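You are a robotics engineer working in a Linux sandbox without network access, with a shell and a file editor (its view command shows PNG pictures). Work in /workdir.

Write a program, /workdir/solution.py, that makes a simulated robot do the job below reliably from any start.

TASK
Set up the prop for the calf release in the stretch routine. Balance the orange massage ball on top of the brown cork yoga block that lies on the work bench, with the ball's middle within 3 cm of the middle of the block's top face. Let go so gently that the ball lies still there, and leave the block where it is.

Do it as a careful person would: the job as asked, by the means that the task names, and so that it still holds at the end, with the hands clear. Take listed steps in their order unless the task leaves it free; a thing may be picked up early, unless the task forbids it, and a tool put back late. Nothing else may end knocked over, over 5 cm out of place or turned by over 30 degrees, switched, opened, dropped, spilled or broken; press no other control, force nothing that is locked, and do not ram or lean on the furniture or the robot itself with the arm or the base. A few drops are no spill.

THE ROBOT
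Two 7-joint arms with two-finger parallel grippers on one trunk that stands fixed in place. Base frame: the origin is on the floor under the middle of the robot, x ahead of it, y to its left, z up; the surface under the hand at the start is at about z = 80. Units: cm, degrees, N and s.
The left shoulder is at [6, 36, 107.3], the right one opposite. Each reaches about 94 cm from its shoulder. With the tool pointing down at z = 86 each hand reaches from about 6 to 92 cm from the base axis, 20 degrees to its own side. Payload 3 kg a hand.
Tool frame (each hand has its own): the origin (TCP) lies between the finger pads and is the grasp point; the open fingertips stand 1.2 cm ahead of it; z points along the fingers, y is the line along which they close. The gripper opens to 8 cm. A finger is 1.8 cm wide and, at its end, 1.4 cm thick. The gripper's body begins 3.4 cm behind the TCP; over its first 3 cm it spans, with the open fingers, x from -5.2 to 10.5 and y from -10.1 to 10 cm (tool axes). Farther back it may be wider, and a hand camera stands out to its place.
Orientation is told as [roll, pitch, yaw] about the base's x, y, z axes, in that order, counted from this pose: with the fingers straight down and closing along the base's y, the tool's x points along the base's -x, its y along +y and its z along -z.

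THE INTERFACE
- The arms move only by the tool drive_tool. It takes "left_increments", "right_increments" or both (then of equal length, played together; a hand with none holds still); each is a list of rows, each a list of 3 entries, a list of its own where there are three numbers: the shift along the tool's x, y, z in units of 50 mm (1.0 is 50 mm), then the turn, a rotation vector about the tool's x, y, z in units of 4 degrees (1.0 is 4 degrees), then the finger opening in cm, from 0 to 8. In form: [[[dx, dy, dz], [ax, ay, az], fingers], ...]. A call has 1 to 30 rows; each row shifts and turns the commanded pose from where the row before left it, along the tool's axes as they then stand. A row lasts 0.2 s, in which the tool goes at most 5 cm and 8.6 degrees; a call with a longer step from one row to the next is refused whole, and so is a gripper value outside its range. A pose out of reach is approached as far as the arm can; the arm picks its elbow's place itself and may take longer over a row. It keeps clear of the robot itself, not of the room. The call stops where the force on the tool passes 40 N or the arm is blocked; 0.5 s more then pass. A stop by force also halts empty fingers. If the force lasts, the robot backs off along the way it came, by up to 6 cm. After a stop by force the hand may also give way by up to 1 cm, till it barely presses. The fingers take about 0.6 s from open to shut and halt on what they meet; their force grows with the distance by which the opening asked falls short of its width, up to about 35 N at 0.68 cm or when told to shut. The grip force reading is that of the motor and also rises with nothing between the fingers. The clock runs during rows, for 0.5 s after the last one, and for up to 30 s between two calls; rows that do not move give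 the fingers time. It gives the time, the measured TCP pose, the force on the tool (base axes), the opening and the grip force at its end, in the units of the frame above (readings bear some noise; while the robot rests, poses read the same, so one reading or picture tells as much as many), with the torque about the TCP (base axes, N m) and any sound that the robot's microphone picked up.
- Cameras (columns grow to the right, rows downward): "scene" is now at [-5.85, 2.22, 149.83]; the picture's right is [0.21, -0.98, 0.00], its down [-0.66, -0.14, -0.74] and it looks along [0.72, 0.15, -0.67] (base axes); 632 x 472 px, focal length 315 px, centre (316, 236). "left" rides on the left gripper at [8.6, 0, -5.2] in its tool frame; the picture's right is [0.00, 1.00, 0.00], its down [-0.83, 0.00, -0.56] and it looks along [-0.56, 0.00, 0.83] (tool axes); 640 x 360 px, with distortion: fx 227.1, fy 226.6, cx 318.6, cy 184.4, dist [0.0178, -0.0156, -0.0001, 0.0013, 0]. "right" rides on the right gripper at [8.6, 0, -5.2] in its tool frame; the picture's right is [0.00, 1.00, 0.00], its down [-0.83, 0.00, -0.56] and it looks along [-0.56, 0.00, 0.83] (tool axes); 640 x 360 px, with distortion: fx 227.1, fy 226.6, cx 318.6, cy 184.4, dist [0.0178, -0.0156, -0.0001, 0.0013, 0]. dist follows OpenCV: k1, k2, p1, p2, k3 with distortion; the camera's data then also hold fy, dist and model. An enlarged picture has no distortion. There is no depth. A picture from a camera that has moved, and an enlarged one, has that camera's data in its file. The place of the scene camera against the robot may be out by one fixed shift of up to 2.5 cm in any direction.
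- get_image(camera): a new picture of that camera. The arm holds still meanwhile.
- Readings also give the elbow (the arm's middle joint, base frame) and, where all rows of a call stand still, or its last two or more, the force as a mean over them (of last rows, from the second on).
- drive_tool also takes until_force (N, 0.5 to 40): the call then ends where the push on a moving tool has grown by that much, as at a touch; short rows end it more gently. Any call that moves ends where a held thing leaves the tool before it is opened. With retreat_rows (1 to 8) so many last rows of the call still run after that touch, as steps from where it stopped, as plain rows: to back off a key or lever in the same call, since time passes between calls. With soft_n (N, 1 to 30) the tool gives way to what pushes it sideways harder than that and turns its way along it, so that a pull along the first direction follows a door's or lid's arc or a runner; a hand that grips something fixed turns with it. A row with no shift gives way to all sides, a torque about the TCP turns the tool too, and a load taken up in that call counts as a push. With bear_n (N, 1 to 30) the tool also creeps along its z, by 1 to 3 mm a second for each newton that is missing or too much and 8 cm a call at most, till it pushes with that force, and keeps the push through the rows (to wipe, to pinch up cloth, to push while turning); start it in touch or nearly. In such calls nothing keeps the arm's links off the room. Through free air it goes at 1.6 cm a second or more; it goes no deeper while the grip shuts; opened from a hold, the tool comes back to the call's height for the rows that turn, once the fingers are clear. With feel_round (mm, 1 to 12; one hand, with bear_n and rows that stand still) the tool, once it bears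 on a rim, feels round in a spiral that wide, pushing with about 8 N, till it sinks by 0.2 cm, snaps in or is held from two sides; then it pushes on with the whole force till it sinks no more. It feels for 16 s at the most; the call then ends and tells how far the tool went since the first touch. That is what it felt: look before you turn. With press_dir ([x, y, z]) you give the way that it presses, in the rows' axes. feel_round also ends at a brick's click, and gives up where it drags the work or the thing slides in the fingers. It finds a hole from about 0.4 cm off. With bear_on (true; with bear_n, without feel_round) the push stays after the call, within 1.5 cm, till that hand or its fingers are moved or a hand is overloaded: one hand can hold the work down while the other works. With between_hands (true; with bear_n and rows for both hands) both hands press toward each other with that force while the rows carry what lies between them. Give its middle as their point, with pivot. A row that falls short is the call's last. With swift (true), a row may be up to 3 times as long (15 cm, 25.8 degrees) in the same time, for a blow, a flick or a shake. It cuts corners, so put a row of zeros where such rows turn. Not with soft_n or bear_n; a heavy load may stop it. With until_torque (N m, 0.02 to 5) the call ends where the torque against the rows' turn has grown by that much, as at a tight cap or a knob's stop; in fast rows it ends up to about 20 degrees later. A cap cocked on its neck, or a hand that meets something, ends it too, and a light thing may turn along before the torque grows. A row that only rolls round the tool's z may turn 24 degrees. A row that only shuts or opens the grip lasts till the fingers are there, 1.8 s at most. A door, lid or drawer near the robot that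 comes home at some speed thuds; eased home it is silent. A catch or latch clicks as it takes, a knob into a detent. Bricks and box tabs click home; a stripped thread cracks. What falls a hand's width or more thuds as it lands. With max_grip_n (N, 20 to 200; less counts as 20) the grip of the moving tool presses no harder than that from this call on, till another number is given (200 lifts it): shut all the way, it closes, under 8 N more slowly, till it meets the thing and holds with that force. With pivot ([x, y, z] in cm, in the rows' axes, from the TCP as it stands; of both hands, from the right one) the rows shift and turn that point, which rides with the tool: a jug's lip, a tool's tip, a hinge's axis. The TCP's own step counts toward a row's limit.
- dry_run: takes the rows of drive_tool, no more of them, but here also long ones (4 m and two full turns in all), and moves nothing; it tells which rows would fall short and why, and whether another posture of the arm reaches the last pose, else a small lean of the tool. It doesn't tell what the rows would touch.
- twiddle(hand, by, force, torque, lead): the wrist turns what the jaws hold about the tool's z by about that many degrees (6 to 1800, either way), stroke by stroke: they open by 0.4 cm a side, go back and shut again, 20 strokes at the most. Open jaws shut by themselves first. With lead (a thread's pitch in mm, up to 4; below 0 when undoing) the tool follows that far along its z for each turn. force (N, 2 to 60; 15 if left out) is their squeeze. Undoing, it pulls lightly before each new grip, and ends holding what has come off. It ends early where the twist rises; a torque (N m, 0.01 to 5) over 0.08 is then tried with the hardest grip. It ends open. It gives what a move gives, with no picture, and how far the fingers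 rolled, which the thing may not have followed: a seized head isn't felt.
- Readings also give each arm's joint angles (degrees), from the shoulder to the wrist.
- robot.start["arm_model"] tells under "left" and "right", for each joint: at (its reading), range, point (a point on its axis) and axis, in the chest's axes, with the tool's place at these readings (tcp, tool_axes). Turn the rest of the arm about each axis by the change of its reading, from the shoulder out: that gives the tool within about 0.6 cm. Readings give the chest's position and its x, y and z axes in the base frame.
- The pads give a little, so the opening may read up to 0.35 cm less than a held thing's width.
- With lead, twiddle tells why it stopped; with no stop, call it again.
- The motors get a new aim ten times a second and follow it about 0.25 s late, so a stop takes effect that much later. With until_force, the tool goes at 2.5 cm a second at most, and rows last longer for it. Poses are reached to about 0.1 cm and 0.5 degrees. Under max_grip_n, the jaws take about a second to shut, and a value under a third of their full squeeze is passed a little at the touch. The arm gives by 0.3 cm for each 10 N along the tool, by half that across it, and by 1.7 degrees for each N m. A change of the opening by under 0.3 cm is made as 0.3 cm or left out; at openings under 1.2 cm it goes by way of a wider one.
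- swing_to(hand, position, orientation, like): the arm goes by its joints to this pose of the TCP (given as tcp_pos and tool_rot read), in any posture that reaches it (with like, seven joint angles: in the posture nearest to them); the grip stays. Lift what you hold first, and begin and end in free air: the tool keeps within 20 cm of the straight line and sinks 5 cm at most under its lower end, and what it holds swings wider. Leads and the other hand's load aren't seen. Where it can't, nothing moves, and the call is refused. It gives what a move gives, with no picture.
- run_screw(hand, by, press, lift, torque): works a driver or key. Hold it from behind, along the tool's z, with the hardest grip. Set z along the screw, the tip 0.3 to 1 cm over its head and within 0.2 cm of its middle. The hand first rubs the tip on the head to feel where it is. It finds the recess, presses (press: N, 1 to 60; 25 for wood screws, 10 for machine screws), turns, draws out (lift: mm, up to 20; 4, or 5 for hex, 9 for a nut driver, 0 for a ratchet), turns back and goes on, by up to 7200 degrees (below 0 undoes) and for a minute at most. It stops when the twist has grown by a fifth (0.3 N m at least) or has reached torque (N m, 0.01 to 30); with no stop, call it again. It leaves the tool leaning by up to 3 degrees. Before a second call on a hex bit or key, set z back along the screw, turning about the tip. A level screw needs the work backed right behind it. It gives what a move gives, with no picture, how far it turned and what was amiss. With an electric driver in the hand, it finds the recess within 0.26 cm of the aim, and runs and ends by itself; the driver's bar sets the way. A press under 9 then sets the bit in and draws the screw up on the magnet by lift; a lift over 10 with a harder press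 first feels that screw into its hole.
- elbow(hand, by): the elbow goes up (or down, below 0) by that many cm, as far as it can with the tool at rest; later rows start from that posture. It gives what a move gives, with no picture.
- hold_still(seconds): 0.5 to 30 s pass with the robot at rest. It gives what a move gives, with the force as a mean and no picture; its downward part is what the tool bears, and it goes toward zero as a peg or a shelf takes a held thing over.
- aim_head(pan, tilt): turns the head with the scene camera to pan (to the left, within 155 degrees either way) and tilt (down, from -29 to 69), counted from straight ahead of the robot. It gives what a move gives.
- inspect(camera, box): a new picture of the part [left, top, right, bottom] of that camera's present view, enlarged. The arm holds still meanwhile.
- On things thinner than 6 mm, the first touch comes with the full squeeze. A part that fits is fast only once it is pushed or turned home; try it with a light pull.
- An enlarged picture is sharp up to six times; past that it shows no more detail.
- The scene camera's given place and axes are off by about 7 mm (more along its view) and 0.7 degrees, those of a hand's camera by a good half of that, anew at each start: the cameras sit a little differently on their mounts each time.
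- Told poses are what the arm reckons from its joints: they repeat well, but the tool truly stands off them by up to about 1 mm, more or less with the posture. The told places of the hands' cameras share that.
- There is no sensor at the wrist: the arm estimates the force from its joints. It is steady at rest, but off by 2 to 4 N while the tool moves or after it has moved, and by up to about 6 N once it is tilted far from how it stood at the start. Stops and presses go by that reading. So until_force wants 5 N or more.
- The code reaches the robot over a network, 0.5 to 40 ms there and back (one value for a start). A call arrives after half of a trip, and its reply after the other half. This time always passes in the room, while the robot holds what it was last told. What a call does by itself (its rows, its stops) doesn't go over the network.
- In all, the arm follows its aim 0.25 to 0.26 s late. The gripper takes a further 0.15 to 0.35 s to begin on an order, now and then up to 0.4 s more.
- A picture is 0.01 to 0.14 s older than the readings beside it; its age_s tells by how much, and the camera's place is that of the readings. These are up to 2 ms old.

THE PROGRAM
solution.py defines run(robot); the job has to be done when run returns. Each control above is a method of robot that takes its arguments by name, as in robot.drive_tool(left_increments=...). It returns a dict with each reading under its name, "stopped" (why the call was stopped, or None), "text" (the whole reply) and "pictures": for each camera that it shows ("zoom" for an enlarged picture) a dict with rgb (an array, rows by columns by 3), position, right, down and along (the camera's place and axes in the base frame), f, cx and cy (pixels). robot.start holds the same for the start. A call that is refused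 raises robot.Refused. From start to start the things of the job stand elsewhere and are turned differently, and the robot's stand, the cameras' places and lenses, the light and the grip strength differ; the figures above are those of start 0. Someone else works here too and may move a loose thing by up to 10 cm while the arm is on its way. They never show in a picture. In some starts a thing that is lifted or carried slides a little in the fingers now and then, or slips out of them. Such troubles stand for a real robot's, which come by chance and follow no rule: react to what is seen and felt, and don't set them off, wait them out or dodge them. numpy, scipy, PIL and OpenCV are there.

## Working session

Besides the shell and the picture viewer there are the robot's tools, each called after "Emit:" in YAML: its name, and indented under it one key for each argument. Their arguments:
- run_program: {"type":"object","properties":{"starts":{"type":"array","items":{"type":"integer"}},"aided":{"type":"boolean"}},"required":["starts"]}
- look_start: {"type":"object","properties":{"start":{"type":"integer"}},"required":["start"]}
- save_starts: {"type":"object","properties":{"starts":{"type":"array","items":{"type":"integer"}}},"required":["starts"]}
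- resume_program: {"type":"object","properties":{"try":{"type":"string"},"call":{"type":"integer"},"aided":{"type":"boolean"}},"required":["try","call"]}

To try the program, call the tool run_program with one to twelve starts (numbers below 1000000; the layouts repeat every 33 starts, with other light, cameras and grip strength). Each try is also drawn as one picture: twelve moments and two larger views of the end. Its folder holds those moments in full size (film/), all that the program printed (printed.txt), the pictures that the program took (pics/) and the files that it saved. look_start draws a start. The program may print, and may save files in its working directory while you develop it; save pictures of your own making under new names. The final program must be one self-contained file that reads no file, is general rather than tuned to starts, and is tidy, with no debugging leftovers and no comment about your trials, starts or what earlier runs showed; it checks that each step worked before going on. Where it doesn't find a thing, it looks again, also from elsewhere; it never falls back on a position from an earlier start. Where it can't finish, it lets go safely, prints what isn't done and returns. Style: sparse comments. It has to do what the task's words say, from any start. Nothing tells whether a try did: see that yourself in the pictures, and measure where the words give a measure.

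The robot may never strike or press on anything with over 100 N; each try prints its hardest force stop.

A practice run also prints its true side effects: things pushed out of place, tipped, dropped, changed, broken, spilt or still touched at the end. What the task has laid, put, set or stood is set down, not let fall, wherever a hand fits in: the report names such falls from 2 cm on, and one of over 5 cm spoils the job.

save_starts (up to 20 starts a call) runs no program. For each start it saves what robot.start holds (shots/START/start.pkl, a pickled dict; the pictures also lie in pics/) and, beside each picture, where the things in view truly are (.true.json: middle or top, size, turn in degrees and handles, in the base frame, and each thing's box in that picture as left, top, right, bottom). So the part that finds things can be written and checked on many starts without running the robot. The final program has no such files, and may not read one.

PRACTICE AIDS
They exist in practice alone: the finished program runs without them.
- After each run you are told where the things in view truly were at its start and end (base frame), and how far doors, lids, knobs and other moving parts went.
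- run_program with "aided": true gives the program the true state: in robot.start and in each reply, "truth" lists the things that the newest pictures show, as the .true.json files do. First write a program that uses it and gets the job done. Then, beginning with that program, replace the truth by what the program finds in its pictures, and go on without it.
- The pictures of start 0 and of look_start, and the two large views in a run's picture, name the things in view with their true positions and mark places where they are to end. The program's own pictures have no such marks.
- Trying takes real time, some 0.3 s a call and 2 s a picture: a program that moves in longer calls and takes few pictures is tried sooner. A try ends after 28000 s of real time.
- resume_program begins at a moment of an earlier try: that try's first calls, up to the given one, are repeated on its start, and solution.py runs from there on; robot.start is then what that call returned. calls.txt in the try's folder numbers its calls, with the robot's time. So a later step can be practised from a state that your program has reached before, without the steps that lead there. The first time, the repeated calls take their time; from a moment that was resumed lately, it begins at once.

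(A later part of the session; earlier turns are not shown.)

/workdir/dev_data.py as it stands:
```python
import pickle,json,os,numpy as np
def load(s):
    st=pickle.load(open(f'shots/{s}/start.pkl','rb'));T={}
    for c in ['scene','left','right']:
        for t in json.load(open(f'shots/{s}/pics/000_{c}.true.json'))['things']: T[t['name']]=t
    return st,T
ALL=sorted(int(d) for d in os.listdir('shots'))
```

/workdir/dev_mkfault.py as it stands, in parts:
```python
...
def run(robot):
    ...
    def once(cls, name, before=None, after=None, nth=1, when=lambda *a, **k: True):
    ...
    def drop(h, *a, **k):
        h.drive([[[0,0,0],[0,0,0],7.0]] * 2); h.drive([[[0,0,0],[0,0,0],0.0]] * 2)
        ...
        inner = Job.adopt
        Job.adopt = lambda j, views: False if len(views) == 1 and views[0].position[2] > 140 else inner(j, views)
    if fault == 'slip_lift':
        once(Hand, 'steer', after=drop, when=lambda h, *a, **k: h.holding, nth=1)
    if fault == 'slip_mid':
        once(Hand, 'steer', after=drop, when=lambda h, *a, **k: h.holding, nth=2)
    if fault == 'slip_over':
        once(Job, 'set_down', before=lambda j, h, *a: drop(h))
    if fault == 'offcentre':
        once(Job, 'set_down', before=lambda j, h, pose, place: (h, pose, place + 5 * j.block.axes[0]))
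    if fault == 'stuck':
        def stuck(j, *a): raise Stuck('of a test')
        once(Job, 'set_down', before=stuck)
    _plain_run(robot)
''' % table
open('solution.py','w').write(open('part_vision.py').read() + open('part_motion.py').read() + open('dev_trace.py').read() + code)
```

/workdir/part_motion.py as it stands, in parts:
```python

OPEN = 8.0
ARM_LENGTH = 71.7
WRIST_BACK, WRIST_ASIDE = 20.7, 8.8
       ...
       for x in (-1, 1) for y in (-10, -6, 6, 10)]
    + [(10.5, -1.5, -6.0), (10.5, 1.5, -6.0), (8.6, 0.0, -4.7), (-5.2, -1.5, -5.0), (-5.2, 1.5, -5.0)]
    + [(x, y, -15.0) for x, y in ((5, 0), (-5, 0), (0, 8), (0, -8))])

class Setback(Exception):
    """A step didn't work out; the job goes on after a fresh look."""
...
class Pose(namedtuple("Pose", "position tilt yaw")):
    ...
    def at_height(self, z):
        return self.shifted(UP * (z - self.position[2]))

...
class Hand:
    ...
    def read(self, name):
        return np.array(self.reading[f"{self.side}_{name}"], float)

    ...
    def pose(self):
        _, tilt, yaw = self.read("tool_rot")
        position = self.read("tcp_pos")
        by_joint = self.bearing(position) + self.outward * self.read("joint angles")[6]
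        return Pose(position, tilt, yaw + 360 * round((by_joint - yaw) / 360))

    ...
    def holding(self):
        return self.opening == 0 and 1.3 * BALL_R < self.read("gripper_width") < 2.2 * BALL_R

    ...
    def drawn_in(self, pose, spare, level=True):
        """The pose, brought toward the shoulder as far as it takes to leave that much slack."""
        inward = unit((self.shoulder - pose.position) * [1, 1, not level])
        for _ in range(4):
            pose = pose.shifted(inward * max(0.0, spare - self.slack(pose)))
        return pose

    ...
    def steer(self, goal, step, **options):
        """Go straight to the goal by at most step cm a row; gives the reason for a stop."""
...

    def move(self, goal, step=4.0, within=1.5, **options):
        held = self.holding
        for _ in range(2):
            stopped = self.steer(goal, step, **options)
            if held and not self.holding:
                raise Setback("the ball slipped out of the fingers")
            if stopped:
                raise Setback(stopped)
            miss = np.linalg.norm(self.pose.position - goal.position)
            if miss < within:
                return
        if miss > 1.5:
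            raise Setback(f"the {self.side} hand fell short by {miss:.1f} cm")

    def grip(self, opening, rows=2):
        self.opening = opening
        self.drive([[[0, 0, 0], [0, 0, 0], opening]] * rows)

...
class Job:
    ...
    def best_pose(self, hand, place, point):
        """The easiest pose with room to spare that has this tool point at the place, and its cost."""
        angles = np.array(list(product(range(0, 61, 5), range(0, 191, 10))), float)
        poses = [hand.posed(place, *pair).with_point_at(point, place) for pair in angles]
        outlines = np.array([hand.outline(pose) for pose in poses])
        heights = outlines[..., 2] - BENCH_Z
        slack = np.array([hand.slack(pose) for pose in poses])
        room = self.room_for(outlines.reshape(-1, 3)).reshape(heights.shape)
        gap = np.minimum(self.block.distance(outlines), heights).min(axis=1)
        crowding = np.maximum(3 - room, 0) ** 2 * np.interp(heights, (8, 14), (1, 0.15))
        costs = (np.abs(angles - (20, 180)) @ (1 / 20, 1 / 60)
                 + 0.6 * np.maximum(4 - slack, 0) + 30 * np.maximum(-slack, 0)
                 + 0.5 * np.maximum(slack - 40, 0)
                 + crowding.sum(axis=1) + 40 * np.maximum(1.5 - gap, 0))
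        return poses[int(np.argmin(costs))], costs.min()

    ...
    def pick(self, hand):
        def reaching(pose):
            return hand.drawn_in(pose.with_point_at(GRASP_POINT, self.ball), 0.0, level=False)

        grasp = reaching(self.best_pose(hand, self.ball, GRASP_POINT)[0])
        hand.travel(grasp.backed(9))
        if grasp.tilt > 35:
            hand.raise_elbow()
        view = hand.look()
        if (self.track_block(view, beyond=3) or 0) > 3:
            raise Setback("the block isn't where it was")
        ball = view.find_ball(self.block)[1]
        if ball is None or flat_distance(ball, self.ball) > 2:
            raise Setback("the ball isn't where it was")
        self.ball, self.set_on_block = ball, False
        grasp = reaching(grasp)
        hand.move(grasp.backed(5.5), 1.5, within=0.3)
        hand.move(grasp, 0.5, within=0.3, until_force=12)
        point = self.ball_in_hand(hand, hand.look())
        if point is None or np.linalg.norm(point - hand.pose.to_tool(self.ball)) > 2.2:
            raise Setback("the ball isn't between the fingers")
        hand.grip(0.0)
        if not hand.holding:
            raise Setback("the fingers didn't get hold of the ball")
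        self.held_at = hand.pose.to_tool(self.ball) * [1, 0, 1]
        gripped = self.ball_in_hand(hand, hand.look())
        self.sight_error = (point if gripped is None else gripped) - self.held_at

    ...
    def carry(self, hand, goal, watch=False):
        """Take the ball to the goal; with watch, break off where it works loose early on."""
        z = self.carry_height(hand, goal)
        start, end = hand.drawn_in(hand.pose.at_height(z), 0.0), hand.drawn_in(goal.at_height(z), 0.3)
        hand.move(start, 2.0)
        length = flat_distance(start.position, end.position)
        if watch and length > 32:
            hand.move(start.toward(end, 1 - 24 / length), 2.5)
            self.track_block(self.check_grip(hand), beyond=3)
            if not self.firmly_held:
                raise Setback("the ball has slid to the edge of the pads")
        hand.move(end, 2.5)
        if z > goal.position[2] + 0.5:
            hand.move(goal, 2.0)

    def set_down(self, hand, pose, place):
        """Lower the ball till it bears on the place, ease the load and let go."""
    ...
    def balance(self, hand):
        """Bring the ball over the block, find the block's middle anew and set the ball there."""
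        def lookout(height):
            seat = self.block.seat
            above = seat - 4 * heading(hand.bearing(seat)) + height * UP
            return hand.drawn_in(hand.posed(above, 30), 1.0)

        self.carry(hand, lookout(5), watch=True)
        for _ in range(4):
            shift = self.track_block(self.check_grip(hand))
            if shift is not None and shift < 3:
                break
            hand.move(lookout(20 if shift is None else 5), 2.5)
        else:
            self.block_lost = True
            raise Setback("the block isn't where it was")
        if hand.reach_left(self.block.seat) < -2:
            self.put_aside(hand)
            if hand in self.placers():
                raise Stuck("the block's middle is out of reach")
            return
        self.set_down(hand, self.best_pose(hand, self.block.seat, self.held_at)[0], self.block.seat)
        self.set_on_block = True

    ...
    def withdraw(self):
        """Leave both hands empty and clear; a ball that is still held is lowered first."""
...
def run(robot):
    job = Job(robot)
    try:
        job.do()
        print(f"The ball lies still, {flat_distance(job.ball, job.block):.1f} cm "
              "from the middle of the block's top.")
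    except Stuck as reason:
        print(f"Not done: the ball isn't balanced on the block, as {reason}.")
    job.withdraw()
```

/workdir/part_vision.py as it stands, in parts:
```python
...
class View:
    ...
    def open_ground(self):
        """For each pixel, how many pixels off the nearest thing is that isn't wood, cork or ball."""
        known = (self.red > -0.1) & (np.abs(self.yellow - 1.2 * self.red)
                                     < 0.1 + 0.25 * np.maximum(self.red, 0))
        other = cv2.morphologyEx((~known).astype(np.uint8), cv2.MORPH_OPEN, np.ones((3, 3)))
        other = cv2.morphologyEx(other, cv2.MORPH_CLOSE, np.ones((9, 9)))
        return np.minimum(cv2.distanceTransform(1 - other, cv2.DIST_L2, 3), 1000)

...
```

Emit:
run_program:
  starts: [0,6,7,11,18,21,22,30,10,28,4,8]
  aided: true

```text
start 0: the program ran to its end; ended at 59 s after 37 calls; force stops 0; side effects: none; picture: runs/011_start0/film.png
truly, at the start (base frame, cm): massage ball middle [65.5, -16.5, 83.1], turned 137.0 degrees; yoga block middle [84.5, 32.7, 83.8], turned -138.0 degrees; add key middle [78.1, -30.5, 85.9], slid to -0.0 (shut 0.0, open 0.2); start key middle [78.1, -34.5, 85.9], slid to -0.0 (shut 0.0, open 0.2); hold timer middle [77.5, -34.5, 82.9], turned -90.0 degrees; clear key middle [78.1, -38.5, 85.9], slid to -0.0 (shut 0.0, open 0.2); strap ring middle [74.7, -44.5, 80.2], turned 0.0 degrees; sponge middle [87.5, -32.5, 81.6]; mat spray trigger middle [96.0, -31.9, 98.0], turned to -0.0 degrees (shut 0.0, open 20.0)
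truly, at the end (base frame, cm): massage ball middle [84.6, 32.8, 90.7], turned 176.0 degrees; yoga block middle [84.5, 32.7, 83.8], turned -138.0 degrees
truly, parts that move: add key slides from 0 (shut) to 2 (open) mm: -0 at the start, -0 to -0 on the way, -0 at the end; start key slides from 0 (shut) to 2 (open) mm: -0 at the start, -0 to -0 on the way, -0 at the end; clear key slides from 0 (shut) to 2 (open) mm: -0 at the start, -0 to -0 on the way, -0 at the end; mat spray trigger turns from 0 (shut) to 20 (open) degrees: -0 at the start, -0 to -0 on the way, -0 at the end; middle bench drawer slides from 0 (shut) to 360 (open) mm: 0 at the start, 0 to 0 on the way, 0 at the end
FAULT ball10
The ball lies still, 0.1 cm from the middle of the block's top.

start 6: the program ran to its end; ended at 75 s after 46 calls; force stops 0; side effects: none; picture: runs/011_start6/film.png
truly, at the start (base frame, cm): massage ball middle [55.8, -17.4, 83.1], turned -40.0 degrees; yoga block middle [77.2, 22.5, 83.8], turned -42.0 degrees; add key middle [78.1, -30.5, 85.9], slid to -0.0 (shut 0.0, open 0.2); start key middle [78.1, -34.5, 85.9], slid to -0.0 (shut 0.0, open 0.2); hold timer middle [77.5, -34.5, 82.9], turned -90.0 degrees; clear key middle [78.1, -38.5, 85.9], slid to -0.0 (shut 0.0, open 0.2)
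truly, at the end (base frame, cm): massage ball middle [77.1, 22.3, 90.7], turned -5.0 degrees; yoga block middle [77.2, 22.5, 83.8], turned -42.0 degrees
truly, parts that move: add key slides from 0 (shut) to 2 (open) mm: -0 at the start, -0 to -0 on the way, -0 at the end; start key slides from 0 (shut) to 2 (open) mm: -0 at the start, -0 to -0 on the way, -0 at the end; clear key slides from 0 (shut) to 2 (open) mm: -0 at the start, -0 to -0 on the way, -0 at the end; middle bench drawer slides from 0 (shut) to 360 (open) mm: 0 at the start, 0 to 0 on the way, 0 at the end; mat spray trigger turns from 0 (shut) to 20 (open) degrees: -0 at the start, -0 to -0 on the way, -0 at the end
FAULT ball_late
Trying again: the ball isn't where it was
The ball lies still, 0.3 cm from the middle of the block's top.

start 7: the program ran to its end; ended at 57 s after 35 calls; force stops 0; side effects: none; picture: runs/011_start7/film.png
truly, at the start (base frame, cm): massage ball middle [81.6, 2.5, 83.1], turned -163.0 degrees; yoga block middle [84.3, 30.0, 83.8], turned 44.0 degrees; add key middle [78.1, -30.5, 85.9], slid to -0.0 (shut 0.0, open 0.2); start key middle [78.1, -34.5, 85.9], slid to -0.0 (shut 0.0, open 0.2); hold timer middle [77.5, -34.5, 82.9], turned -90.0 degrees; clear key middle [78.1, -38.5, 85.9], slid to -0.0 (shut 0.0, open 0.2); mat spray trigger middle [96.0, -31.9, 98.0], turned to -0.0 degrees (shut 0.0, open 20.0); sponge middle [87.5, -32.5, 81.6]
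truly, at the end (base frame, cm): massage ball middle [84.1, 30.7, 90.7], turned -144.0 degrees; yoga block middle [84.3, 30.0, 83.8], turned 44.0 degrees
truly, parts that move: add key slides from 0 (shut) to 2 (open) mm: -0 at the start, -0 to -0 on the way, -0 at the end; start key slides from 0 (shut) to 2 (open) mm: -0 at the start, -0 to -0 on the way, -0 at the end; clear key slides from 0 (shut) to 2 (open) mm: -0 at the start, -0 to -0 on the way, -0 at the end; mat spray trigger turns from 0 (shut) to 20 (open) degrees: -0 at the start, -0 to -0 on the way, -0 at the end; middle bench drawer slides from 0 (shut) to 360 (open) mm: 0 at the start, 0 to 0 on the way, 0 at the end
FAULT block10
The ball lies still, 0.7 cm from the middle of the block's top.

start 11: the program ran to its end; ended at 54 s after 34 calls; force stops 0; side effects: none; picture: runs/011_start11/film.png
truly, at the start (base frame, cm): massage ball middle [62.6, -15.6, 83.1], turned 60.0 degrees; yoga block middle [89.4, 9.8, 83.8], turned -37.0 degrees; add key middle [78.1, -35.5, 85.9], slid to -0.0 (shut 0.0, open 0.2); start key middle [78.1, -39.5, 85.9], slid to -0.0 (shut 0.0, open 0.2); clear key middle [78.1, -43.5, 85.9], slid to -0.0 (shut 0.0, open 0.2); hold timer middle [77.5, -39.5, 82.9], turned -90.0 degrees; strap ring middle [74.7, -49.5, 80.2], turned 0.0 degrees; mat spray trigger middle [96.0, -36.9, 98.0], turned to -0.0 degrees (shut 0.0, open 20.0)
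truly, at the end (base frame, cm): massage ball middle [89.6, 10.0, 90.7], turned 84.0 degrees; yoga block middle [89.4, 9.8, 83.8], turned -37.0 degrees
truly, parts that move: add key slides from 0 (shut) to 2 (open) mm: -0 at the start, -0 to -0 on the way, -0 at the end; start key slides from 0 (shut) to 2 (open) mm: -0 at the start, -0 to -0 on the way, -0 at the end; clear key slides from 0 (shut) to 2 (open) mm: -0 at the start, -0 to -0 on the way, -0 at the end; mat spray trigger turns from 0 (shut) to 20 (open) degrees: -0 at the start, -0 to -0 on the way, -0 at the end; middle bench drawer slides from 0 (shut) to 360 (open) mm: 0 at the start, 0 to 0 on the way, 0 at the end
FAULT block10b
The ball lies still, 0.2 cm from the middle of the block's top.

start 18: the program ran to its end; ended at 61 s after 38 calls; force stops 0; side effects: none; picture: runs/011_start18/film.png
truly, at the start (base frame, cm): massage ball middle [69.3, -6.2, 83.1], turned 79.0 degrees; yoga block middle [85.4, 39.4, 83.8], turned 49.0 degrees
truly, at the end (base frame, cm): massage ball middle [85.5, 39.7, 90.7], turned 115.0 degrees; yoga block middle [85.4, 39.4, 83.8], turned 49.0 degrees
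truly, parts that move: middle bench drawer slides from 0 (shut) to 360 (open) mm: 0 at the start, 0 to 0 on the way, 0 at the end; add key slides from 0 (shut) to 2 (open) mm: -0 at the start, -0 to -0 on the way, -0 at the end; start key slides from 0 (shut) to 2 (open) mm: -0 at the start, -0 to -0 on the way, -0 at the end; mat spray trigger turns from 0 (shut) to 20 (open) degrees: -0 at the start, -0 to -0 on the way, -0 at the end; clear key slides from 0 (shut) to 2 (open) mm: -0 at the start, -0 to -0 on the way, -0 at the end
FAULT lost
The ball lies still, 0.2 cm from the middle of the block's top.

start 21: the program ran to its end; ended at 68 s after 45 calls; force stops 0; side effects: none; picture: runs/011_start21/film.png
truly, at the start (base frame, cm): massage ball middle [51.1, -14.3, 83.1], turned -85.0 degrees; yoga block middle [69.1, 13.4, 83.8], turned 176.0 degrees; add key middle [73.1, -30.5, 85.9], slid to -0.0 (shut 0.0, open 0.2); start key middle [73.1, -34.5, 85.9], slid to -0.0 (shut 0.0, open 0.2); clear key middle [73.1, -38.5, 85.9], slid to -0.0 (shut 0.0, open 0.2); mat spray trigger middle [91.0, -31.9, 98.0], turned to -0.0 degrees (shut 0.0, open 20.0); hold timer middle [72.5, -34.5, 82.9], turned -90.0 degrees; sponge middle [82.5, -32.5, 81.6]; strap ring middle [69.7, -44.5, 80.2], turned 0.0 degrees; mat spray middle [94.0, -31.5, 91.2], turned 8.0 degrees; middle bench drawer middle [65.0, 5.0, 66.8], slid to 0.0 (shut 0.0, open 36.0)
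truly, at the end (base frame, cm): massage ball middle [69.0, 13.9, 90.7], turned -66.0 degrees; yoga block middle [69.1, 13.4, 83.8], turned 176.0 degrees
truly, parts that move: add key slides from 0 (shut) to 2 (open) mm: -0 at the start, -0 to -0 on the way, -0 at the end; start key slides from 0 (shut) to 2 (open) mm: -0 at the start, -0 to -0 on the way, -0 at the end; clear key slides from 0 (shut) to 2 (open) mm: -0 at the start, -0 to -0 on the way, -0 at the end; mat spray trigger turns from 0 (shut) to 20 (open) degrees: -0 at the start, -0 to -0 on the way, -0 at the end; middle bench drawer slides from 0 (shut) to 360 (open) mm: 0 at the start, 0 to 0 on the way, 0 at the end
FAULT lost_head
The ball lies still, 0.6 cm from the middle of the block's top.

start 22: the program ran to its end; ended at 76 s after 50 calls; force stops 0; side effects: none; picture: runs/011_start22/film.png
truly, at the start (base frame, cm): massage ball middle [55.8, -3.8, 83.1], turned -96.0 degrees; yoga block middle [75.4, 24.7, 83.8], turned 160.0 degrees; add key middle [78.1, -35.5, 85.9], slid to -0.0 (shut 0.0, open 0.2); start key middle [78.1, -39.5, 85.9], slid to -0.0 (shut 0.0, open 0.2); hold timer middle [77.5, -39.5, 82.9], turned -90.0 degrees
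truly, at the end (base frame, cm): massage ball middle [75.5, 25.3, 90.7], turned -76.0 degrees; yoga block middle [75.4, 24.7, 83.8], turned 160.0 degrees
truly, parts that move: add key slides from 0 (shut) to 2 (open) mm: -0 at the start, -0 to -0 on the way, -0 at the end; start key slides from 0 (shut) to 2 (open) mm: -0 at the start, -0 to -0 on the way, -0 at the end; middle bench drawer slides from 0 (shut) to 360 (open) mm: 0 at the start, 0 to 0 on the way, 0 at the end
FAULT slip_lift
Trying again: the ball slipped out of the fingers
The ball lies still, 0.6 cm from the middle of the block's top.

start 30: the program ran to its end; ended at 79 s after 50 calls; force stops 0; side effects: none; picture: runs/011_start30/film.png
truly, at the start (base frame, cm): massage ball middle [55.2, -11.6, 83.1], turned 7.0 degrees; yoga block middle [87.9, 36.5, 83.8], turned 29.0 degrees; add key middle [78.1, -30.5, 85.9], slid to -0.0 (shut 0.0, open 0.2); start key middle [78.1, -34.5, 85.9], slid to -0.0 (shut 0.0, open 0.2); clear key middle [78.1, -38.5, 85.9], slid to -0.0 (shut 0.0, open 0.2); hold timer middle [77.5, -34.5, 82.9], turned -90.0 degrees; mat spray trigger middle [96.0, -31.9, 98.0], turned to -0.0 degrees (shut 0.0, open 20.0); sponge middle [87.5, -32.5, 81.6]; strap ring middle [74.7, -44.5, 80.2], turned 0.0 degrees; mat spray middle [99.0, -31.5, 91.2], turned 8.0 degrees
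truly, at the end (base frame, cm): massage ball middle [88.0, 36.9, 90.7], turned 50.0 degrees; yoga block middle [87.9, 36.5, 83.8], turned 29.0 degrees
truly, parts that move: add key slides from 0 (shut) to 2 (open) mm: -0 at the start, -0 to -0 on the way, -0 at the end; start key slides from 0 (shut) to 2 (open) mm: -0 at the start, -0 to -0 on the way, -0 at the end; clear key slides from 0 (shut) to 2 (open) mm: -0 at the start, -0 to -0 on the way, -0 at the end; mat spray trigger turns from 0 (shut) to 20 (open) degrees: -0 at the start, -0 to -0 on the way, -0 at the end; middle bench drawer slides from 0 (shut) to 360 (open) mm: 0 at the start, 0 to 0 on the way, 0 at the end
FAULT slip_mid
Trying again: the ball slipped out of the fingers
The ball lies still, 0.4 cm from the middle of the block's top.

start 10: the program ran to its end; ended at 77 s after 49 calls; force stops 0; side effects: massage ball orange on the floor; picture: runs/011_start10/film.png
truly, at the start (base frame, cm): massage ball middle [61.4, 12.4, 83.1], turned -98.0 degrees; yoga block middle [84.2, 24.5, 83.8], turned 55.0 degrees; add key middle [78.1, -35.5, 85.9], slid to -0.0 (shut 0.0, open 0.2); start key middle [78.1, -39.5, 85.9], slid to -0.0 (shut 0.0, open 0.2); hold timer middle [77.5, -39.5, 82.9], turned -90.0 degrees
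truly, at the end (base frame, cm): massage ball middle [21.2, 48.7, 3.1], turned -98.0 degrees; yoga block middle [84.2, 24.5, 83.8], turned 55.0 degrees
truly, parts that move: add key slides from 0 (shut) to 2 (open) mm: -0 at the start, -0 to -0 on the way, -0 at the end; start key slides from 0 (shut) to 2 (open) mm: -0 at the start, -0 to -0 on the way, -0 at the end; middle bench drawer slides from 0 (shut) to 360 (open) mm: 0 at the start, 0 to 0 on the way, 0 at the end; mat spray trigger turns from 0 (shut) to 20 (open) degrees: -0 at the start, -0 to -0 on the way, -0 at the end; clear key slides from 0 (shut) to 2 (open) mm: -0 at the start, -0 to -0 on the way, -0 at the end
FAULT slip_over
Trying again: the ball slipped out of the fingers
Trying again: the ball isn't where it was
Not done: the ball isn't balanced on the block, as the ball is nowhere to be seen.

start 28: the program ran to its end; ended at 87 s after 57 calls; force stops 0; side effects: none; picture: runs/011_start28/film.png
truly, at the start (base frame, cm): massage ball middle [69.9, 6.2, 83.1], turned -143.0 degrees; yoga block middle [93.7, 25.6, 83.8], turned -172.0 degrees; add key middle [78.1, -35.5, 85.9], slid to -0.0 (shut 0.0, open 0.2); start key middle [78.1, -39.5, 85.9], slid to -0.0 (shut 0.0, open 0.2); hold timer middle [77.5, -39.5, 82.9], turned -90.0 degrees; middle bench drawer middle [70.0, 0.0, 66.8], slid to 0.0 (shut 0.0, open 36.0); clear key middle [78.1, -43.5, 85.9], slid to -0.0 (shut 0.0, open 0.2)
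truly, at the end (base frame, cm): massage ball middle [93.8, 25.2, 90.7], turned -109.0 degrees; yoga block middle [93.7, 25.6, 83.8], turned -172.0 degrees
truly, parts that move: add key slides from 0 (shut) to 2 (open) mm: -0 at the start, -0 to -0 on the way, -0 at the end; start key slides from 0 (shut) to 2 (open) mm: -0 at the start, -0 to -0 on the way, -0 at the end; middle bench drawer slides from 0 (shut) to 360 (open) mm: 0 at the start, 0 to 0 on the way, 0 at the end; clear key slides from 0 (shut) to 2 (open) mm: -0 at the start, -0 to -0 on the way, -0 at the end
FAULT offcentre
The ball lies still, 0.4 cm from the middle of the block's top.

start 4: the program ran to its end; ended at 48 s after 23 calls; force stops 0; side effects: none; picture: runs/011_start4/film.png
truly, at the start (base frame, cm): massage ball middle [50.7, -12.2, 83.1], turned 163.0 degrees; yoga block middle [74.4, 9.9, 83.8], turned -73.0 degrees; add key middle [78.1, -40.5, 85.9], slid to -0.0 (shut 0.0, open 0.2); start key middle [78.1, -44.5, 85.9], slid to -0.0 (shut 0.0, open 0.2); hold timer middle [77.5, -44.5, 82.9], turned -90.0 degrees; clear key middle [78.1, -48.5, 85.9], slid to -0.0 (shut 0.0, open 0.2); mat spray trigger middle [96.0, -41.9, 98.0], turned to -0.0 degrees (shut 0.0, open 20.0); sponge middle [87.5, -42.5, 81.6]
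truly, at the end (base frame, cm): massage ball middle [70.6, 6.7, 90.7], turned -171.0 degrees; yoga block middle [74.4, 9.9, 83.8], turned -73.0 degrees
truly, parts that move: add key slides from 0 (shut) to 2 (open) mm: -0 at the start, -0 to -0 on the way, -0 at the end; start key slides from 0 (shut) to 2 (open) mm: -0 at the start, -0 to -0 on the way, -0 at the end; clear key slides from 0 (shut) to 2 (open) mm: -0 at the start, -0 to -0 on the way, -0 at the end; mat spray trigger turns from 0 (shut) to 20 (open) degrees: -0 at the start, -0 to -0 on the way, -0 at the end; middle bench drawer slides from 0 (shut) to 360 (open) mm: 0 at the start, 0 to 0 on the way, 0 at the end
FAULT stuck
Not done: the ball isn't balanced on the block, as of a test.

start 8: the program ran to its end; ended at 61 s after 38 calls; force stops 0; side effects: none; picture: runs/011_start8/film.png
truly, at the start (base frame, cm): massage ball middle [66.6, -16.0, 83.1], turned -42.0 degrees; yoga block middle [86.0, 6.9, 83.8], turned -110.0 degrees; add key middle [78.1, -35.5, 85.9], slid to -0.0 (shut 0.0, open 0.2); start key middle [78.1, -39.5, 85.9], slid to -0.0 (shut 0.0, open 0.2); hold timer middle [77.5, -39.5, 82.9], turned -90.0 degrees; clear key middle [78.1, -43.5, 85.9], slid to -0.0 (shut 0.0, open 0.2)
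truly, at the end (base frame, cm): massage ball middle [86.0, 7.0, 90.7], turned -22.0 degrees; yoga block middle [86.0, 6.9, 83.8], turned -110.0 degrees
truly, parts that move: add key slides from 0 (shut) to 2 (open) mm: -0 at the start, -0 to -0 on the way, -0 at the end; start key slides from 0 (shut) to 2 (open) mm: -0 at the start, -0 to -0 on the way, -0 at the end; clear key slides from 0 (shut) to 2 (open) mm: -0 at the start, -0 to -0 on the way, -0 at the end; middle bench drawer slides from 0 (shut) to 360 (open) mm: 0 at the start, 0 to 0 on the way, 0 at the end; mat spray trigger turns from 0 (shut) to 20 (open) degrees: -0 at the start, -0 to -0 on the way, -0 at the end
FAULT block_far
The ball lies still, 0.1 cm from the middle of the block's top.
```

```bash
cd /workdir && cut -c1-230 runs/011_start10/trace.txt; ls runs/011_start10/pics runs/011_start10/film; cat runs/011_start10/calls.txt | tr '\n' ';'
```

```text
   block 0.86 [86.25 24.14 53.76]
   block 0.76 [85.07 23.86 54.92]
   block 0.82 [83.92 23.71 55.27]
   ball 1.00 [62.75 11.89 83.15] from [ -4.44  -0.31 152.46]
   ball 1.00 [61.65 11.37 83.15] from [ 37.86  36.92 118.05]
   ball 1.00 [61.72 11.85 83.15] from [ 54.33 -10.43 118.33]
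   ball 1.00 [62.75 11.89 83.15] from [ -4.44  -0.31 152.46]
4.1 r to [ 42.01 -50.   118.  ] t10 y-45 err [0.05 0.01 0.02] 0.1 0.3 sl 25.2 w 8.0 F [ 1.4  1.6 -0.3] J [ -4 -26 -16 127  -2  88  28]  [[61.4, 12.4, 83.1], [84.2, 24.5, 83.8]]
11.5 l to [ 56.21  14.24 108.  ] t30 y-203 err [0.02 0.   0.04] 0.0 -0.2 sl 32.3 w 8.0 F [-0.2 -0.7  2.2] J [  39  -12  -16  141   -7   20 -175]  [[61.4, 12.4, 83.1], [84.2, 24.5, 83.8]]
   block 0.56 [ 85.04  25.44 234.91]
   ball 1.00 [61.8  12.7  83.15] from [ 60.75  12.31 116.93]
13.2 l to [ 58.9   13.91 108.  ] t20 y-203 err [ 0.   -0.   -0.03] 0.1 0.1 sl 26.4 w 8.0 F [-0.6 -0.1  2.6] J [  40   -5  -17  129   -3   35 -178]  [[61.4, 12.4, 83.1], [84.2, 24.5, 83.8]]
15.3 l to [58.9  13.91 91.8 ] t20 y-203 err [-0.03 -0.05 -0.01] -0.4 0.2 sl 29.7 w 8.0 F [ 0.2 -0.4  0.9] J [  36   12  -12  136    9   13 -187]  [[61.4, 12.4, 83.1], [84.2, 24.5, 83.8]]
   block 0.09 [ 84.43  25.54 239.24]
   ball 1.00 [61.69 12.68 83.15] from [64.83 11.44 99.63]
16.9 l to [59.89 13.43 88.51] t20 y-203 err [0.02 0.01 0.08] 0.1 0.1 sl 28.6 w 8.0 F [0.8 1.  2.7] J [  36   18  -11  133   14    9 -191]  [[61.4, 12.4, 83.1], [84.2, 24.5, 83.8]]
19.8 l to [61.63 12.71 83.34] t20 y-203 err [ 0.05 -0.01  0.04] 0.2 -0.1 sl 26.1 w 8.0 F [-0.4  0.3  2.4] J [  27   28   -2  128   10    4 -188]  [[61.4, 12.4, 83.1], [84.2, 24.5, 83.8]]
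   inhand [ 0.53  0.06 -0.74]
21.7 grip 0.0 w 5.66 33.4 [61.66 12.7  83.33] [[61.5, 12.7, 83.1], [84.2, 24.5, 83.8]]
   inhand [ 0.9  -0.29 -1.17]
24.1 l to [61.66 12.7  95.75] t20 y-203 err [-0.05 -0.01  0.06] 0.0 0.0 sl 26.5 w 5.66 F [-1.   0.2  0. ] J [  29   11   -6  130    4   19 -183]  [[61.5, 12.7, 95.5], [84.2, 24.5, 83.8]]
27.0 l to [81.08 25.97 95.75] t30 y-188 err [-0.05  0.03  0.12] 0.0 -0.4 sl 13.9 w 5.66 F [-1.  -0.4  1.2] J [  17   33  -10  100   13   18 -189]  [[80.8, 26.0, 95.4], [84.2, 24.5, 83.8]]
   inhand [ 0.66 -0.27 -1.11]
   block 0.70 [ 84.44  24.89 234.56]
32.2 l to [84.61 24.87 92.57] t20 y-188 err [-0.02  0.03  0.02] -0.2 0.3 sl 7.6 w 0.0 F [-0.5  0.6  2. ] J [  16   44  -10   81   10   36 -185]  [[67.0, 32.0, 84.1], [84.2, 24.5, 83.8]]
   inhand None
33.1 grip 0.0 w 0.0 26.6 [84.59 24.9  92.59] [[49.4, 42.4, 83.2], [84.2, 24.5, 83.8]]
34.9 grip 8.0 w 8.0 0.1 [84.59 24.91 92.59] [[21.2, 48.7, 3.1], [84.2, 24.5, 83.8]]
37.2 l to [82.23 25.23 99.17] t20 y-188 err [-0.02  0.02 -0.08] 0.1 0.2 sl 9.5 w 8.0 F [0.1 0.2 1.1] J [  18   35  -12   87   10   39 -186]  [[21.2, 48.7, 3.1], [84.2, 24.5, 83.8]]
38.8 l to [ 82.21  25.25 108.  ] t20 y-188 err [ 0.   -0.01  0.07] -0.2 -0.2 sl 7.8 w 8.0 F [-0.6 -0.3  1.5] J [  17   30  -12   81    7   49 -184]  [[21.2, 48.7, 3.1], [84.2, 24.5, 83.8]]
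40.1 l to [ 78.65  25.74 108.  ] t30 y-188 err [ 0.01 -0.05 -0.06] 0.4 -0.1 sl 14.5 w 8.0 F [-0.6 -0.3  1.4] J [  18   20  -11  102    7   28 -185]  [[21.2, 48.7, 3.1], [84.2, 24.5, 83.8]]
   block 0.89 [84.59 24.8  55.27]
   ball 0.00 None from [ 83.51  25.02 116.84]
41.6 l to [ 78.66  25.69 114.  ] t30 y-188 err [0.   0.06 0.02] -0.1 0.0 sl 12.8 w 8.0 F [-0.7  0.3  1. ] J [  21   17  -14   97    7   36 -184]  [[21.2, 48.7, 3.1], [84.2, 24.5, 83.8]]
44.9 l to [ 42.01  50.   118.  ] t10 y-159 err [-0.06 -0.17  0.03] 0.1 0.4 sl 32.1 w 8.0 F [-0.6  0.2  1.8] J [   6  -41  -21  140  -16   70 -165]  [[21.2, 48.7, 3.1], [84.2, 24.5, 83.8]]
   ball 0.00 None from [ -6.6   -0.06 149.93]
   ball 0.00 None from [ -8.05   5.38 149.93]
   ball 0.00 None from [ -8.05  -5.47 149.93]
53.4 l to [ 44.59  17.58 118.  ] t30 y-206 err [-0.12  0.03  0.07] -0.3 -0.1 sl 37.0 w 8.0 F [0.5 0.7 1.1] J [  34  -41   -8  150   -9   41 -174]  [[21.2, 48.7, 3.1], [84.2, 24.5, 83.8]]
   ball 0.00 None from [ 49.01  15.46 126.95]
56.0 l to [ 74.34  11.99 118.  ] t30 y-199 err [-0.02 -0.03  0.06] 0.2 -0.1 sl 12.1 w 8.0 F [-1.2  1.2  1.8] J [  34   14  -16   95    6   41 -184]  [[21.2, 48.7, 3.1], [84.2, 24.5, 83.8]]
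   ball 0.00 None from [ 78.93  10.34 126.98]
58.8 l to [ 59.07  44.1  118.  ] t30 y-171 err [ 0.01 -0.03 -0.02] 0.2 0.0 sl 28.6 w 8.0 F [-0.3  0.   1.5] J [  18  -21  -25  134  -15   36 -169]  [[21.2, 48.7, 3.1], [84.2, 24.5, 83.8]]
   ball 0.00 None from [ 63.94  44.87 126.86]
60.7 l to [ 42.01  50.   118.  ] t10 y-159 err [-0.08 -0.11  0.09] -0.2 0.3 sl 32.1 w 8.0 F [-0.6 -0.3  1.3] J [   8  -42  -22  140  -18   71 -164]  [[21.2, 48.7, 3.1], [84.2, 24.5, 83.8]]
69.5 r to [ 44.59 -17.58 118.  ] t30 y206 err [ 0.17 -0.01 -0.05] 0.0 -0.1 sl 37.0 w 8.0 F [-0.1  2.9 -2.1] J [  61  -46  -30  148  -35   47 -154]  [[21.2, 48.7, 3.1], [84.2, 24.5, 83.8]]
   ball 0.00 None from [ 49.2  -15.45 126.58]
72.0 r to [ 74.34 -11.99 118.  ] t30 y199 err [-0.03 -0.01 -0.06] 0.0 0.2 sl 12.1 w 8.0 F [-0.3  2.  -0.5] J [  67   22  -55   94   26   44 -196]  [[21.2, 48.7, 3.1], [84.2, 24.5, 83.8]]
   ball 0.00 None from [ 78.93 -10.34 126.56]
74.8 r to [ 59.07 -44.1  118.  ] t30 y171 err [-0.19  0.02  0.02] 0.0 -0.3 sl 28.6 w 8.0 F [ 0.  -0.3 -1.3] J [  50  -33  -52  131  -41   45 -152]  [[84.2, 24.5, 83.8]]
   ball 0.00 None from [ 63.71 -44.84 126.66]
76.8 r to [ 42.01 -50.   118.  ] t10 y158 err [ 0.03  0.03 -0.02] 0.3 0.2 sl 32.1 w 8.0 F [1.2 0.5 1. ] J [  33  -52  -39  138  -35   78 -149]  [[84.2, 24.5, 83.8]]
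runs/011_start10/film:
00_0s.png
01_11s.png
02_17s.png
03_30s.png
04_37s.png
05_45s.png
06_46s.png
07_48s.png
08_49s.png
09_67s.png
10_75s.png
11_77s.png

runs/011_start10/pics:
000_left.json
000_left.png
000_right.json
000_right.png
000_scene.json
000_scene.png
005_left.json
005_left.png
008_left.json
008_left.png
012_left.json
012_left.png
014_left.json
014_left.png
018_left.json
018_left.png
023_left.json
023_left.png
030_left.json
030_left.png
035_scene.json
035_scene.png
037_scene.json
037_scene.png
039_scene.json
039_scene.png
042_left.json
042_left.png
045_left.json
045_left.png
047_left.json
047_left.png
052_right.json
052_right.png
054_right.json
054_right.png
057_right.json
057_right.png
1 4.1 s drive_tool;2 10.6 s drive_tool;3 11.5 s drive_tool;4 11.6 s get_image;5 13.2 s drive_tool;6 15.3 s drive_tool;7 15.3 s get_image;8 16.9 s drive_tool;9 19.8 s drive_tool;10 19.9 s get_image;11 21.7 s drive_tool;12 21.7 s get_image;13 24.1 s drive_tool;14 27.0 s drive_tool;15 27.0 s get_image;16 28.5 s drive_tool;17 30.2 s drive_tool;18 32.2 s drive_tool;19 32.2 s get_image;20 33.1 s drive_tool;21 34.9 s drive_tool;22 37.2 s drive_tool;23 38.8 s drive_tool;24 40.1 s drive_tool;25 40.2 s get_image;26 41.6 s drive_tool;27 44.9 s drive_tool;28 46.1 s aim_head;29 46.1 s get_image;30 47.5 s aim_head;31 47.5 s get_image;32 49.3 s aim_head;33 49.3 s get_image;34 50.7 s aim_head;35 53.4 s drive_tool;36 53.5 s get_image;37 56.0 s drive_tool;38 56.0 s get_image;39 58.8 s drive_tool;40 58.8 s get_image;41 60.7 s drive_tool;42 67.3 s drive_tool;43 69.5 s drive_tool;44 69.5 s get_image;45 72.0 s drive_tool;46 72.0 s get_image;47 74.8 s drive_tool;48 74.8 s get_image;49 76.8 s drive_tool;
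```

View /workdir/runs/011_start10/film.png

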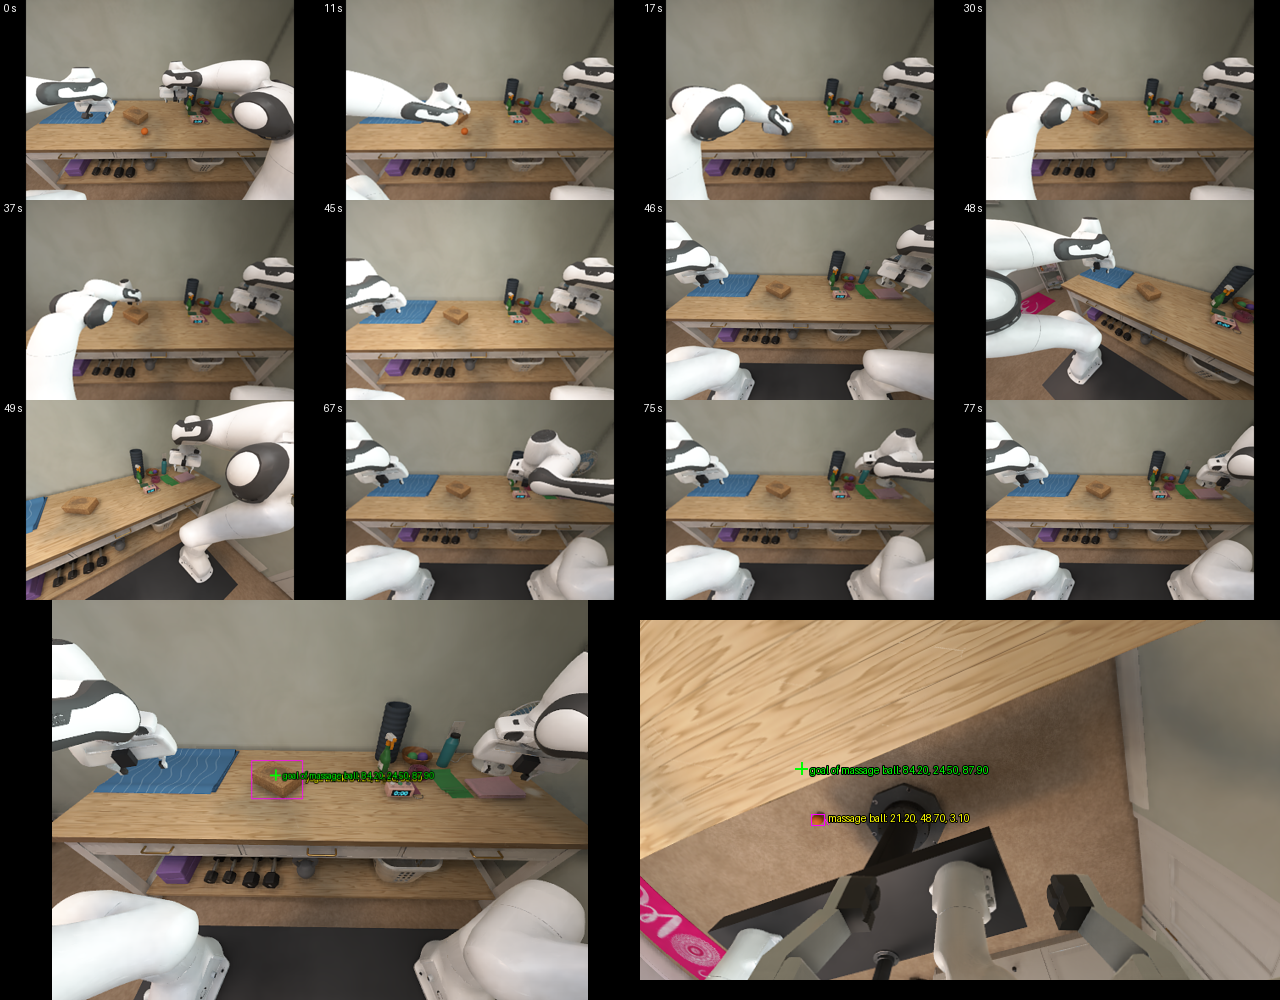

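```bash
cd /workdir && python3 - <<'E'
s = open('part_motion.py').read()
def rep(a, b):
    global s
    assert s.count(a) == 1, (s.count(a), a)
    s = s.replace(a, b)
rep('''    def move(self, goal, step=4.0, within=1.5, **options):
        held = self.holding
        for _ in range(2):
            stopped = self.steer(goal, step, **options)
            if held and not self.holding:
                raise Setback("the ball slipped out of the fingers")
            if stopped:
''', '''    def confirm_hold(self):
        if self.opening == SHUT and not self.holding:
            raise Setback("the ball slipped out of the fingers")

    def move(self, goal, step=4.0, within=1.5, **options):
        self.confirm_hold()
        for _ in range(2):
            stopped = self.steer(goal, step, **options)
            self.confirm_hold()
            if stopped:
''')
rep('OPEN = 8.0\n', 'OPEN, SHUT = 8.0, 0.0\n')
rep('return self.opening == 0 and 1.3', 'return self.opening == SHUT and 1.3')
rep('''        hand.grip(0.0)
        if not hand.holding:
            raise Setback("the fingers didn't''', '''        hand.grip(SHUT)
        if not hand.holding:
            raise Setback("the fingers didn't''')
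rep('''            hand.grip(0.0)
            if not hand.holding:
                raise Setback("the ball slipped out of the fingers")
''', '''            hand.grip(SHUT)
            hand.confirm_hold()
''')
rep('''            if not hand.holding:
                raise Setback("the ball slipped out of the fingers")
            if not touched:
''', '''            hand.confirm_hold()
            if not touched:
''')
rep('''        self.set_down(hand, self.best_pose(hand, self.block.seat, self.held_at)[0], self.block.seat)
''', '''        pose = self.best_pose(hand, self.block.seat, self.held_at)[0]
        hand.move(hand.drawn_in(pose.at_height(hand.pose.position[2]), 0.4), 1.5)
        self.set_down(hand, pose, self.block.seat)
''')
rep('''        print(f"Not done: the ball isn't balanced on the block, as {reason}.")
    job.withdraw()
''', '''        print(f"Not done: the ball isn't balanced on the block, as {reason}.")
    finally:
        job.withdraw()
''')
rep('''    + [(10.5, -1.5, -6.0), (10.5, 1.5, -6.0), (8.6, 0.0, -4.7), (-5.2, -1.5, -5.0), (-5.2, 1.5, -5.0)]
''', '''    + [(x, y, z) for x, z in ((10.5, -6.0), (-5.2, -5.0)) for y in (-1.5, 1.5)]
    + [(8.6, 0.0, -4.7)]
''')
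rep('''        start, end = hand.drawn_in(hand.pose.at_height(z), 0.0), hand.drawn_in(goal.at_height(z), 0.3)
''', '''        start = hand.drawn_in(hand.pose.at_height(z), 0.0)
        end = hand.drawn_in(goal.at_height(z), 0.3)
''')
rep('''"""The easiest pose with room to spare that has this tool point at the place, and its cost."""''',
    '''"""The easiest clear pose that has this tool point at the place, and its cost."""''')
open('part_motion.py', 'w').write(s)
s = open('part_vision.py').read()
rep('''"""For each pixel, how many pixels off the nearest thing is that isn't wood, cork or ball."""''',
    '''"""Each pixel's distance from the nearest thing that isn't wood, cork or ball."""''')
open('part_vision.py', 'w').write(s)
E
awk 'length>100{print FILENAME": "FNR}' part_*.py
python3 - <<'E'
s=open('/workdir/dev_mkfault.py').read()
s=s.replace("""    if fault == 'offcentre':""","""    if fault == 'slip_unseen':
        def unseen(j, h, *a):
            r = h.reading; drop(h); h.reading = r
        once(Job, 'best_pose', before=unseen, when=lambda j, h, place, p: h.holding and place[2] > 88)
    if fault == 'slip_moving':
        def moving(h, rows, **k):
            n = len(rows) // 2
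            return ([r[:2] + [8.0 if i >= n - 3 else 0.0] for i, r in enumerate(rows[:n + 1])] + [[[0,0,0],[0,0,0],0.0]] * 2,)
        once(Hand, 'drive', before=moving, when=lambda h, rows, **k: h.holding and len(rows) > 3, nth=2)
    if fault == 'offcentre':""")
open('/workdir/dev_mkfault.py','w').write(s)
E
cd /workdir && python3 dev_mkfault.py '{"10":"slip_over","22":"slip_unseen","30":"slip_moving","16":"slip_moving","1":"offcentre","9":"none","31":"slip_unseen","25":"slip_moving","29":"lost","15":"ball_late","3":"ball10","23":"block10"}' && python3 -c "import solution"
```

```text
(no output)
```

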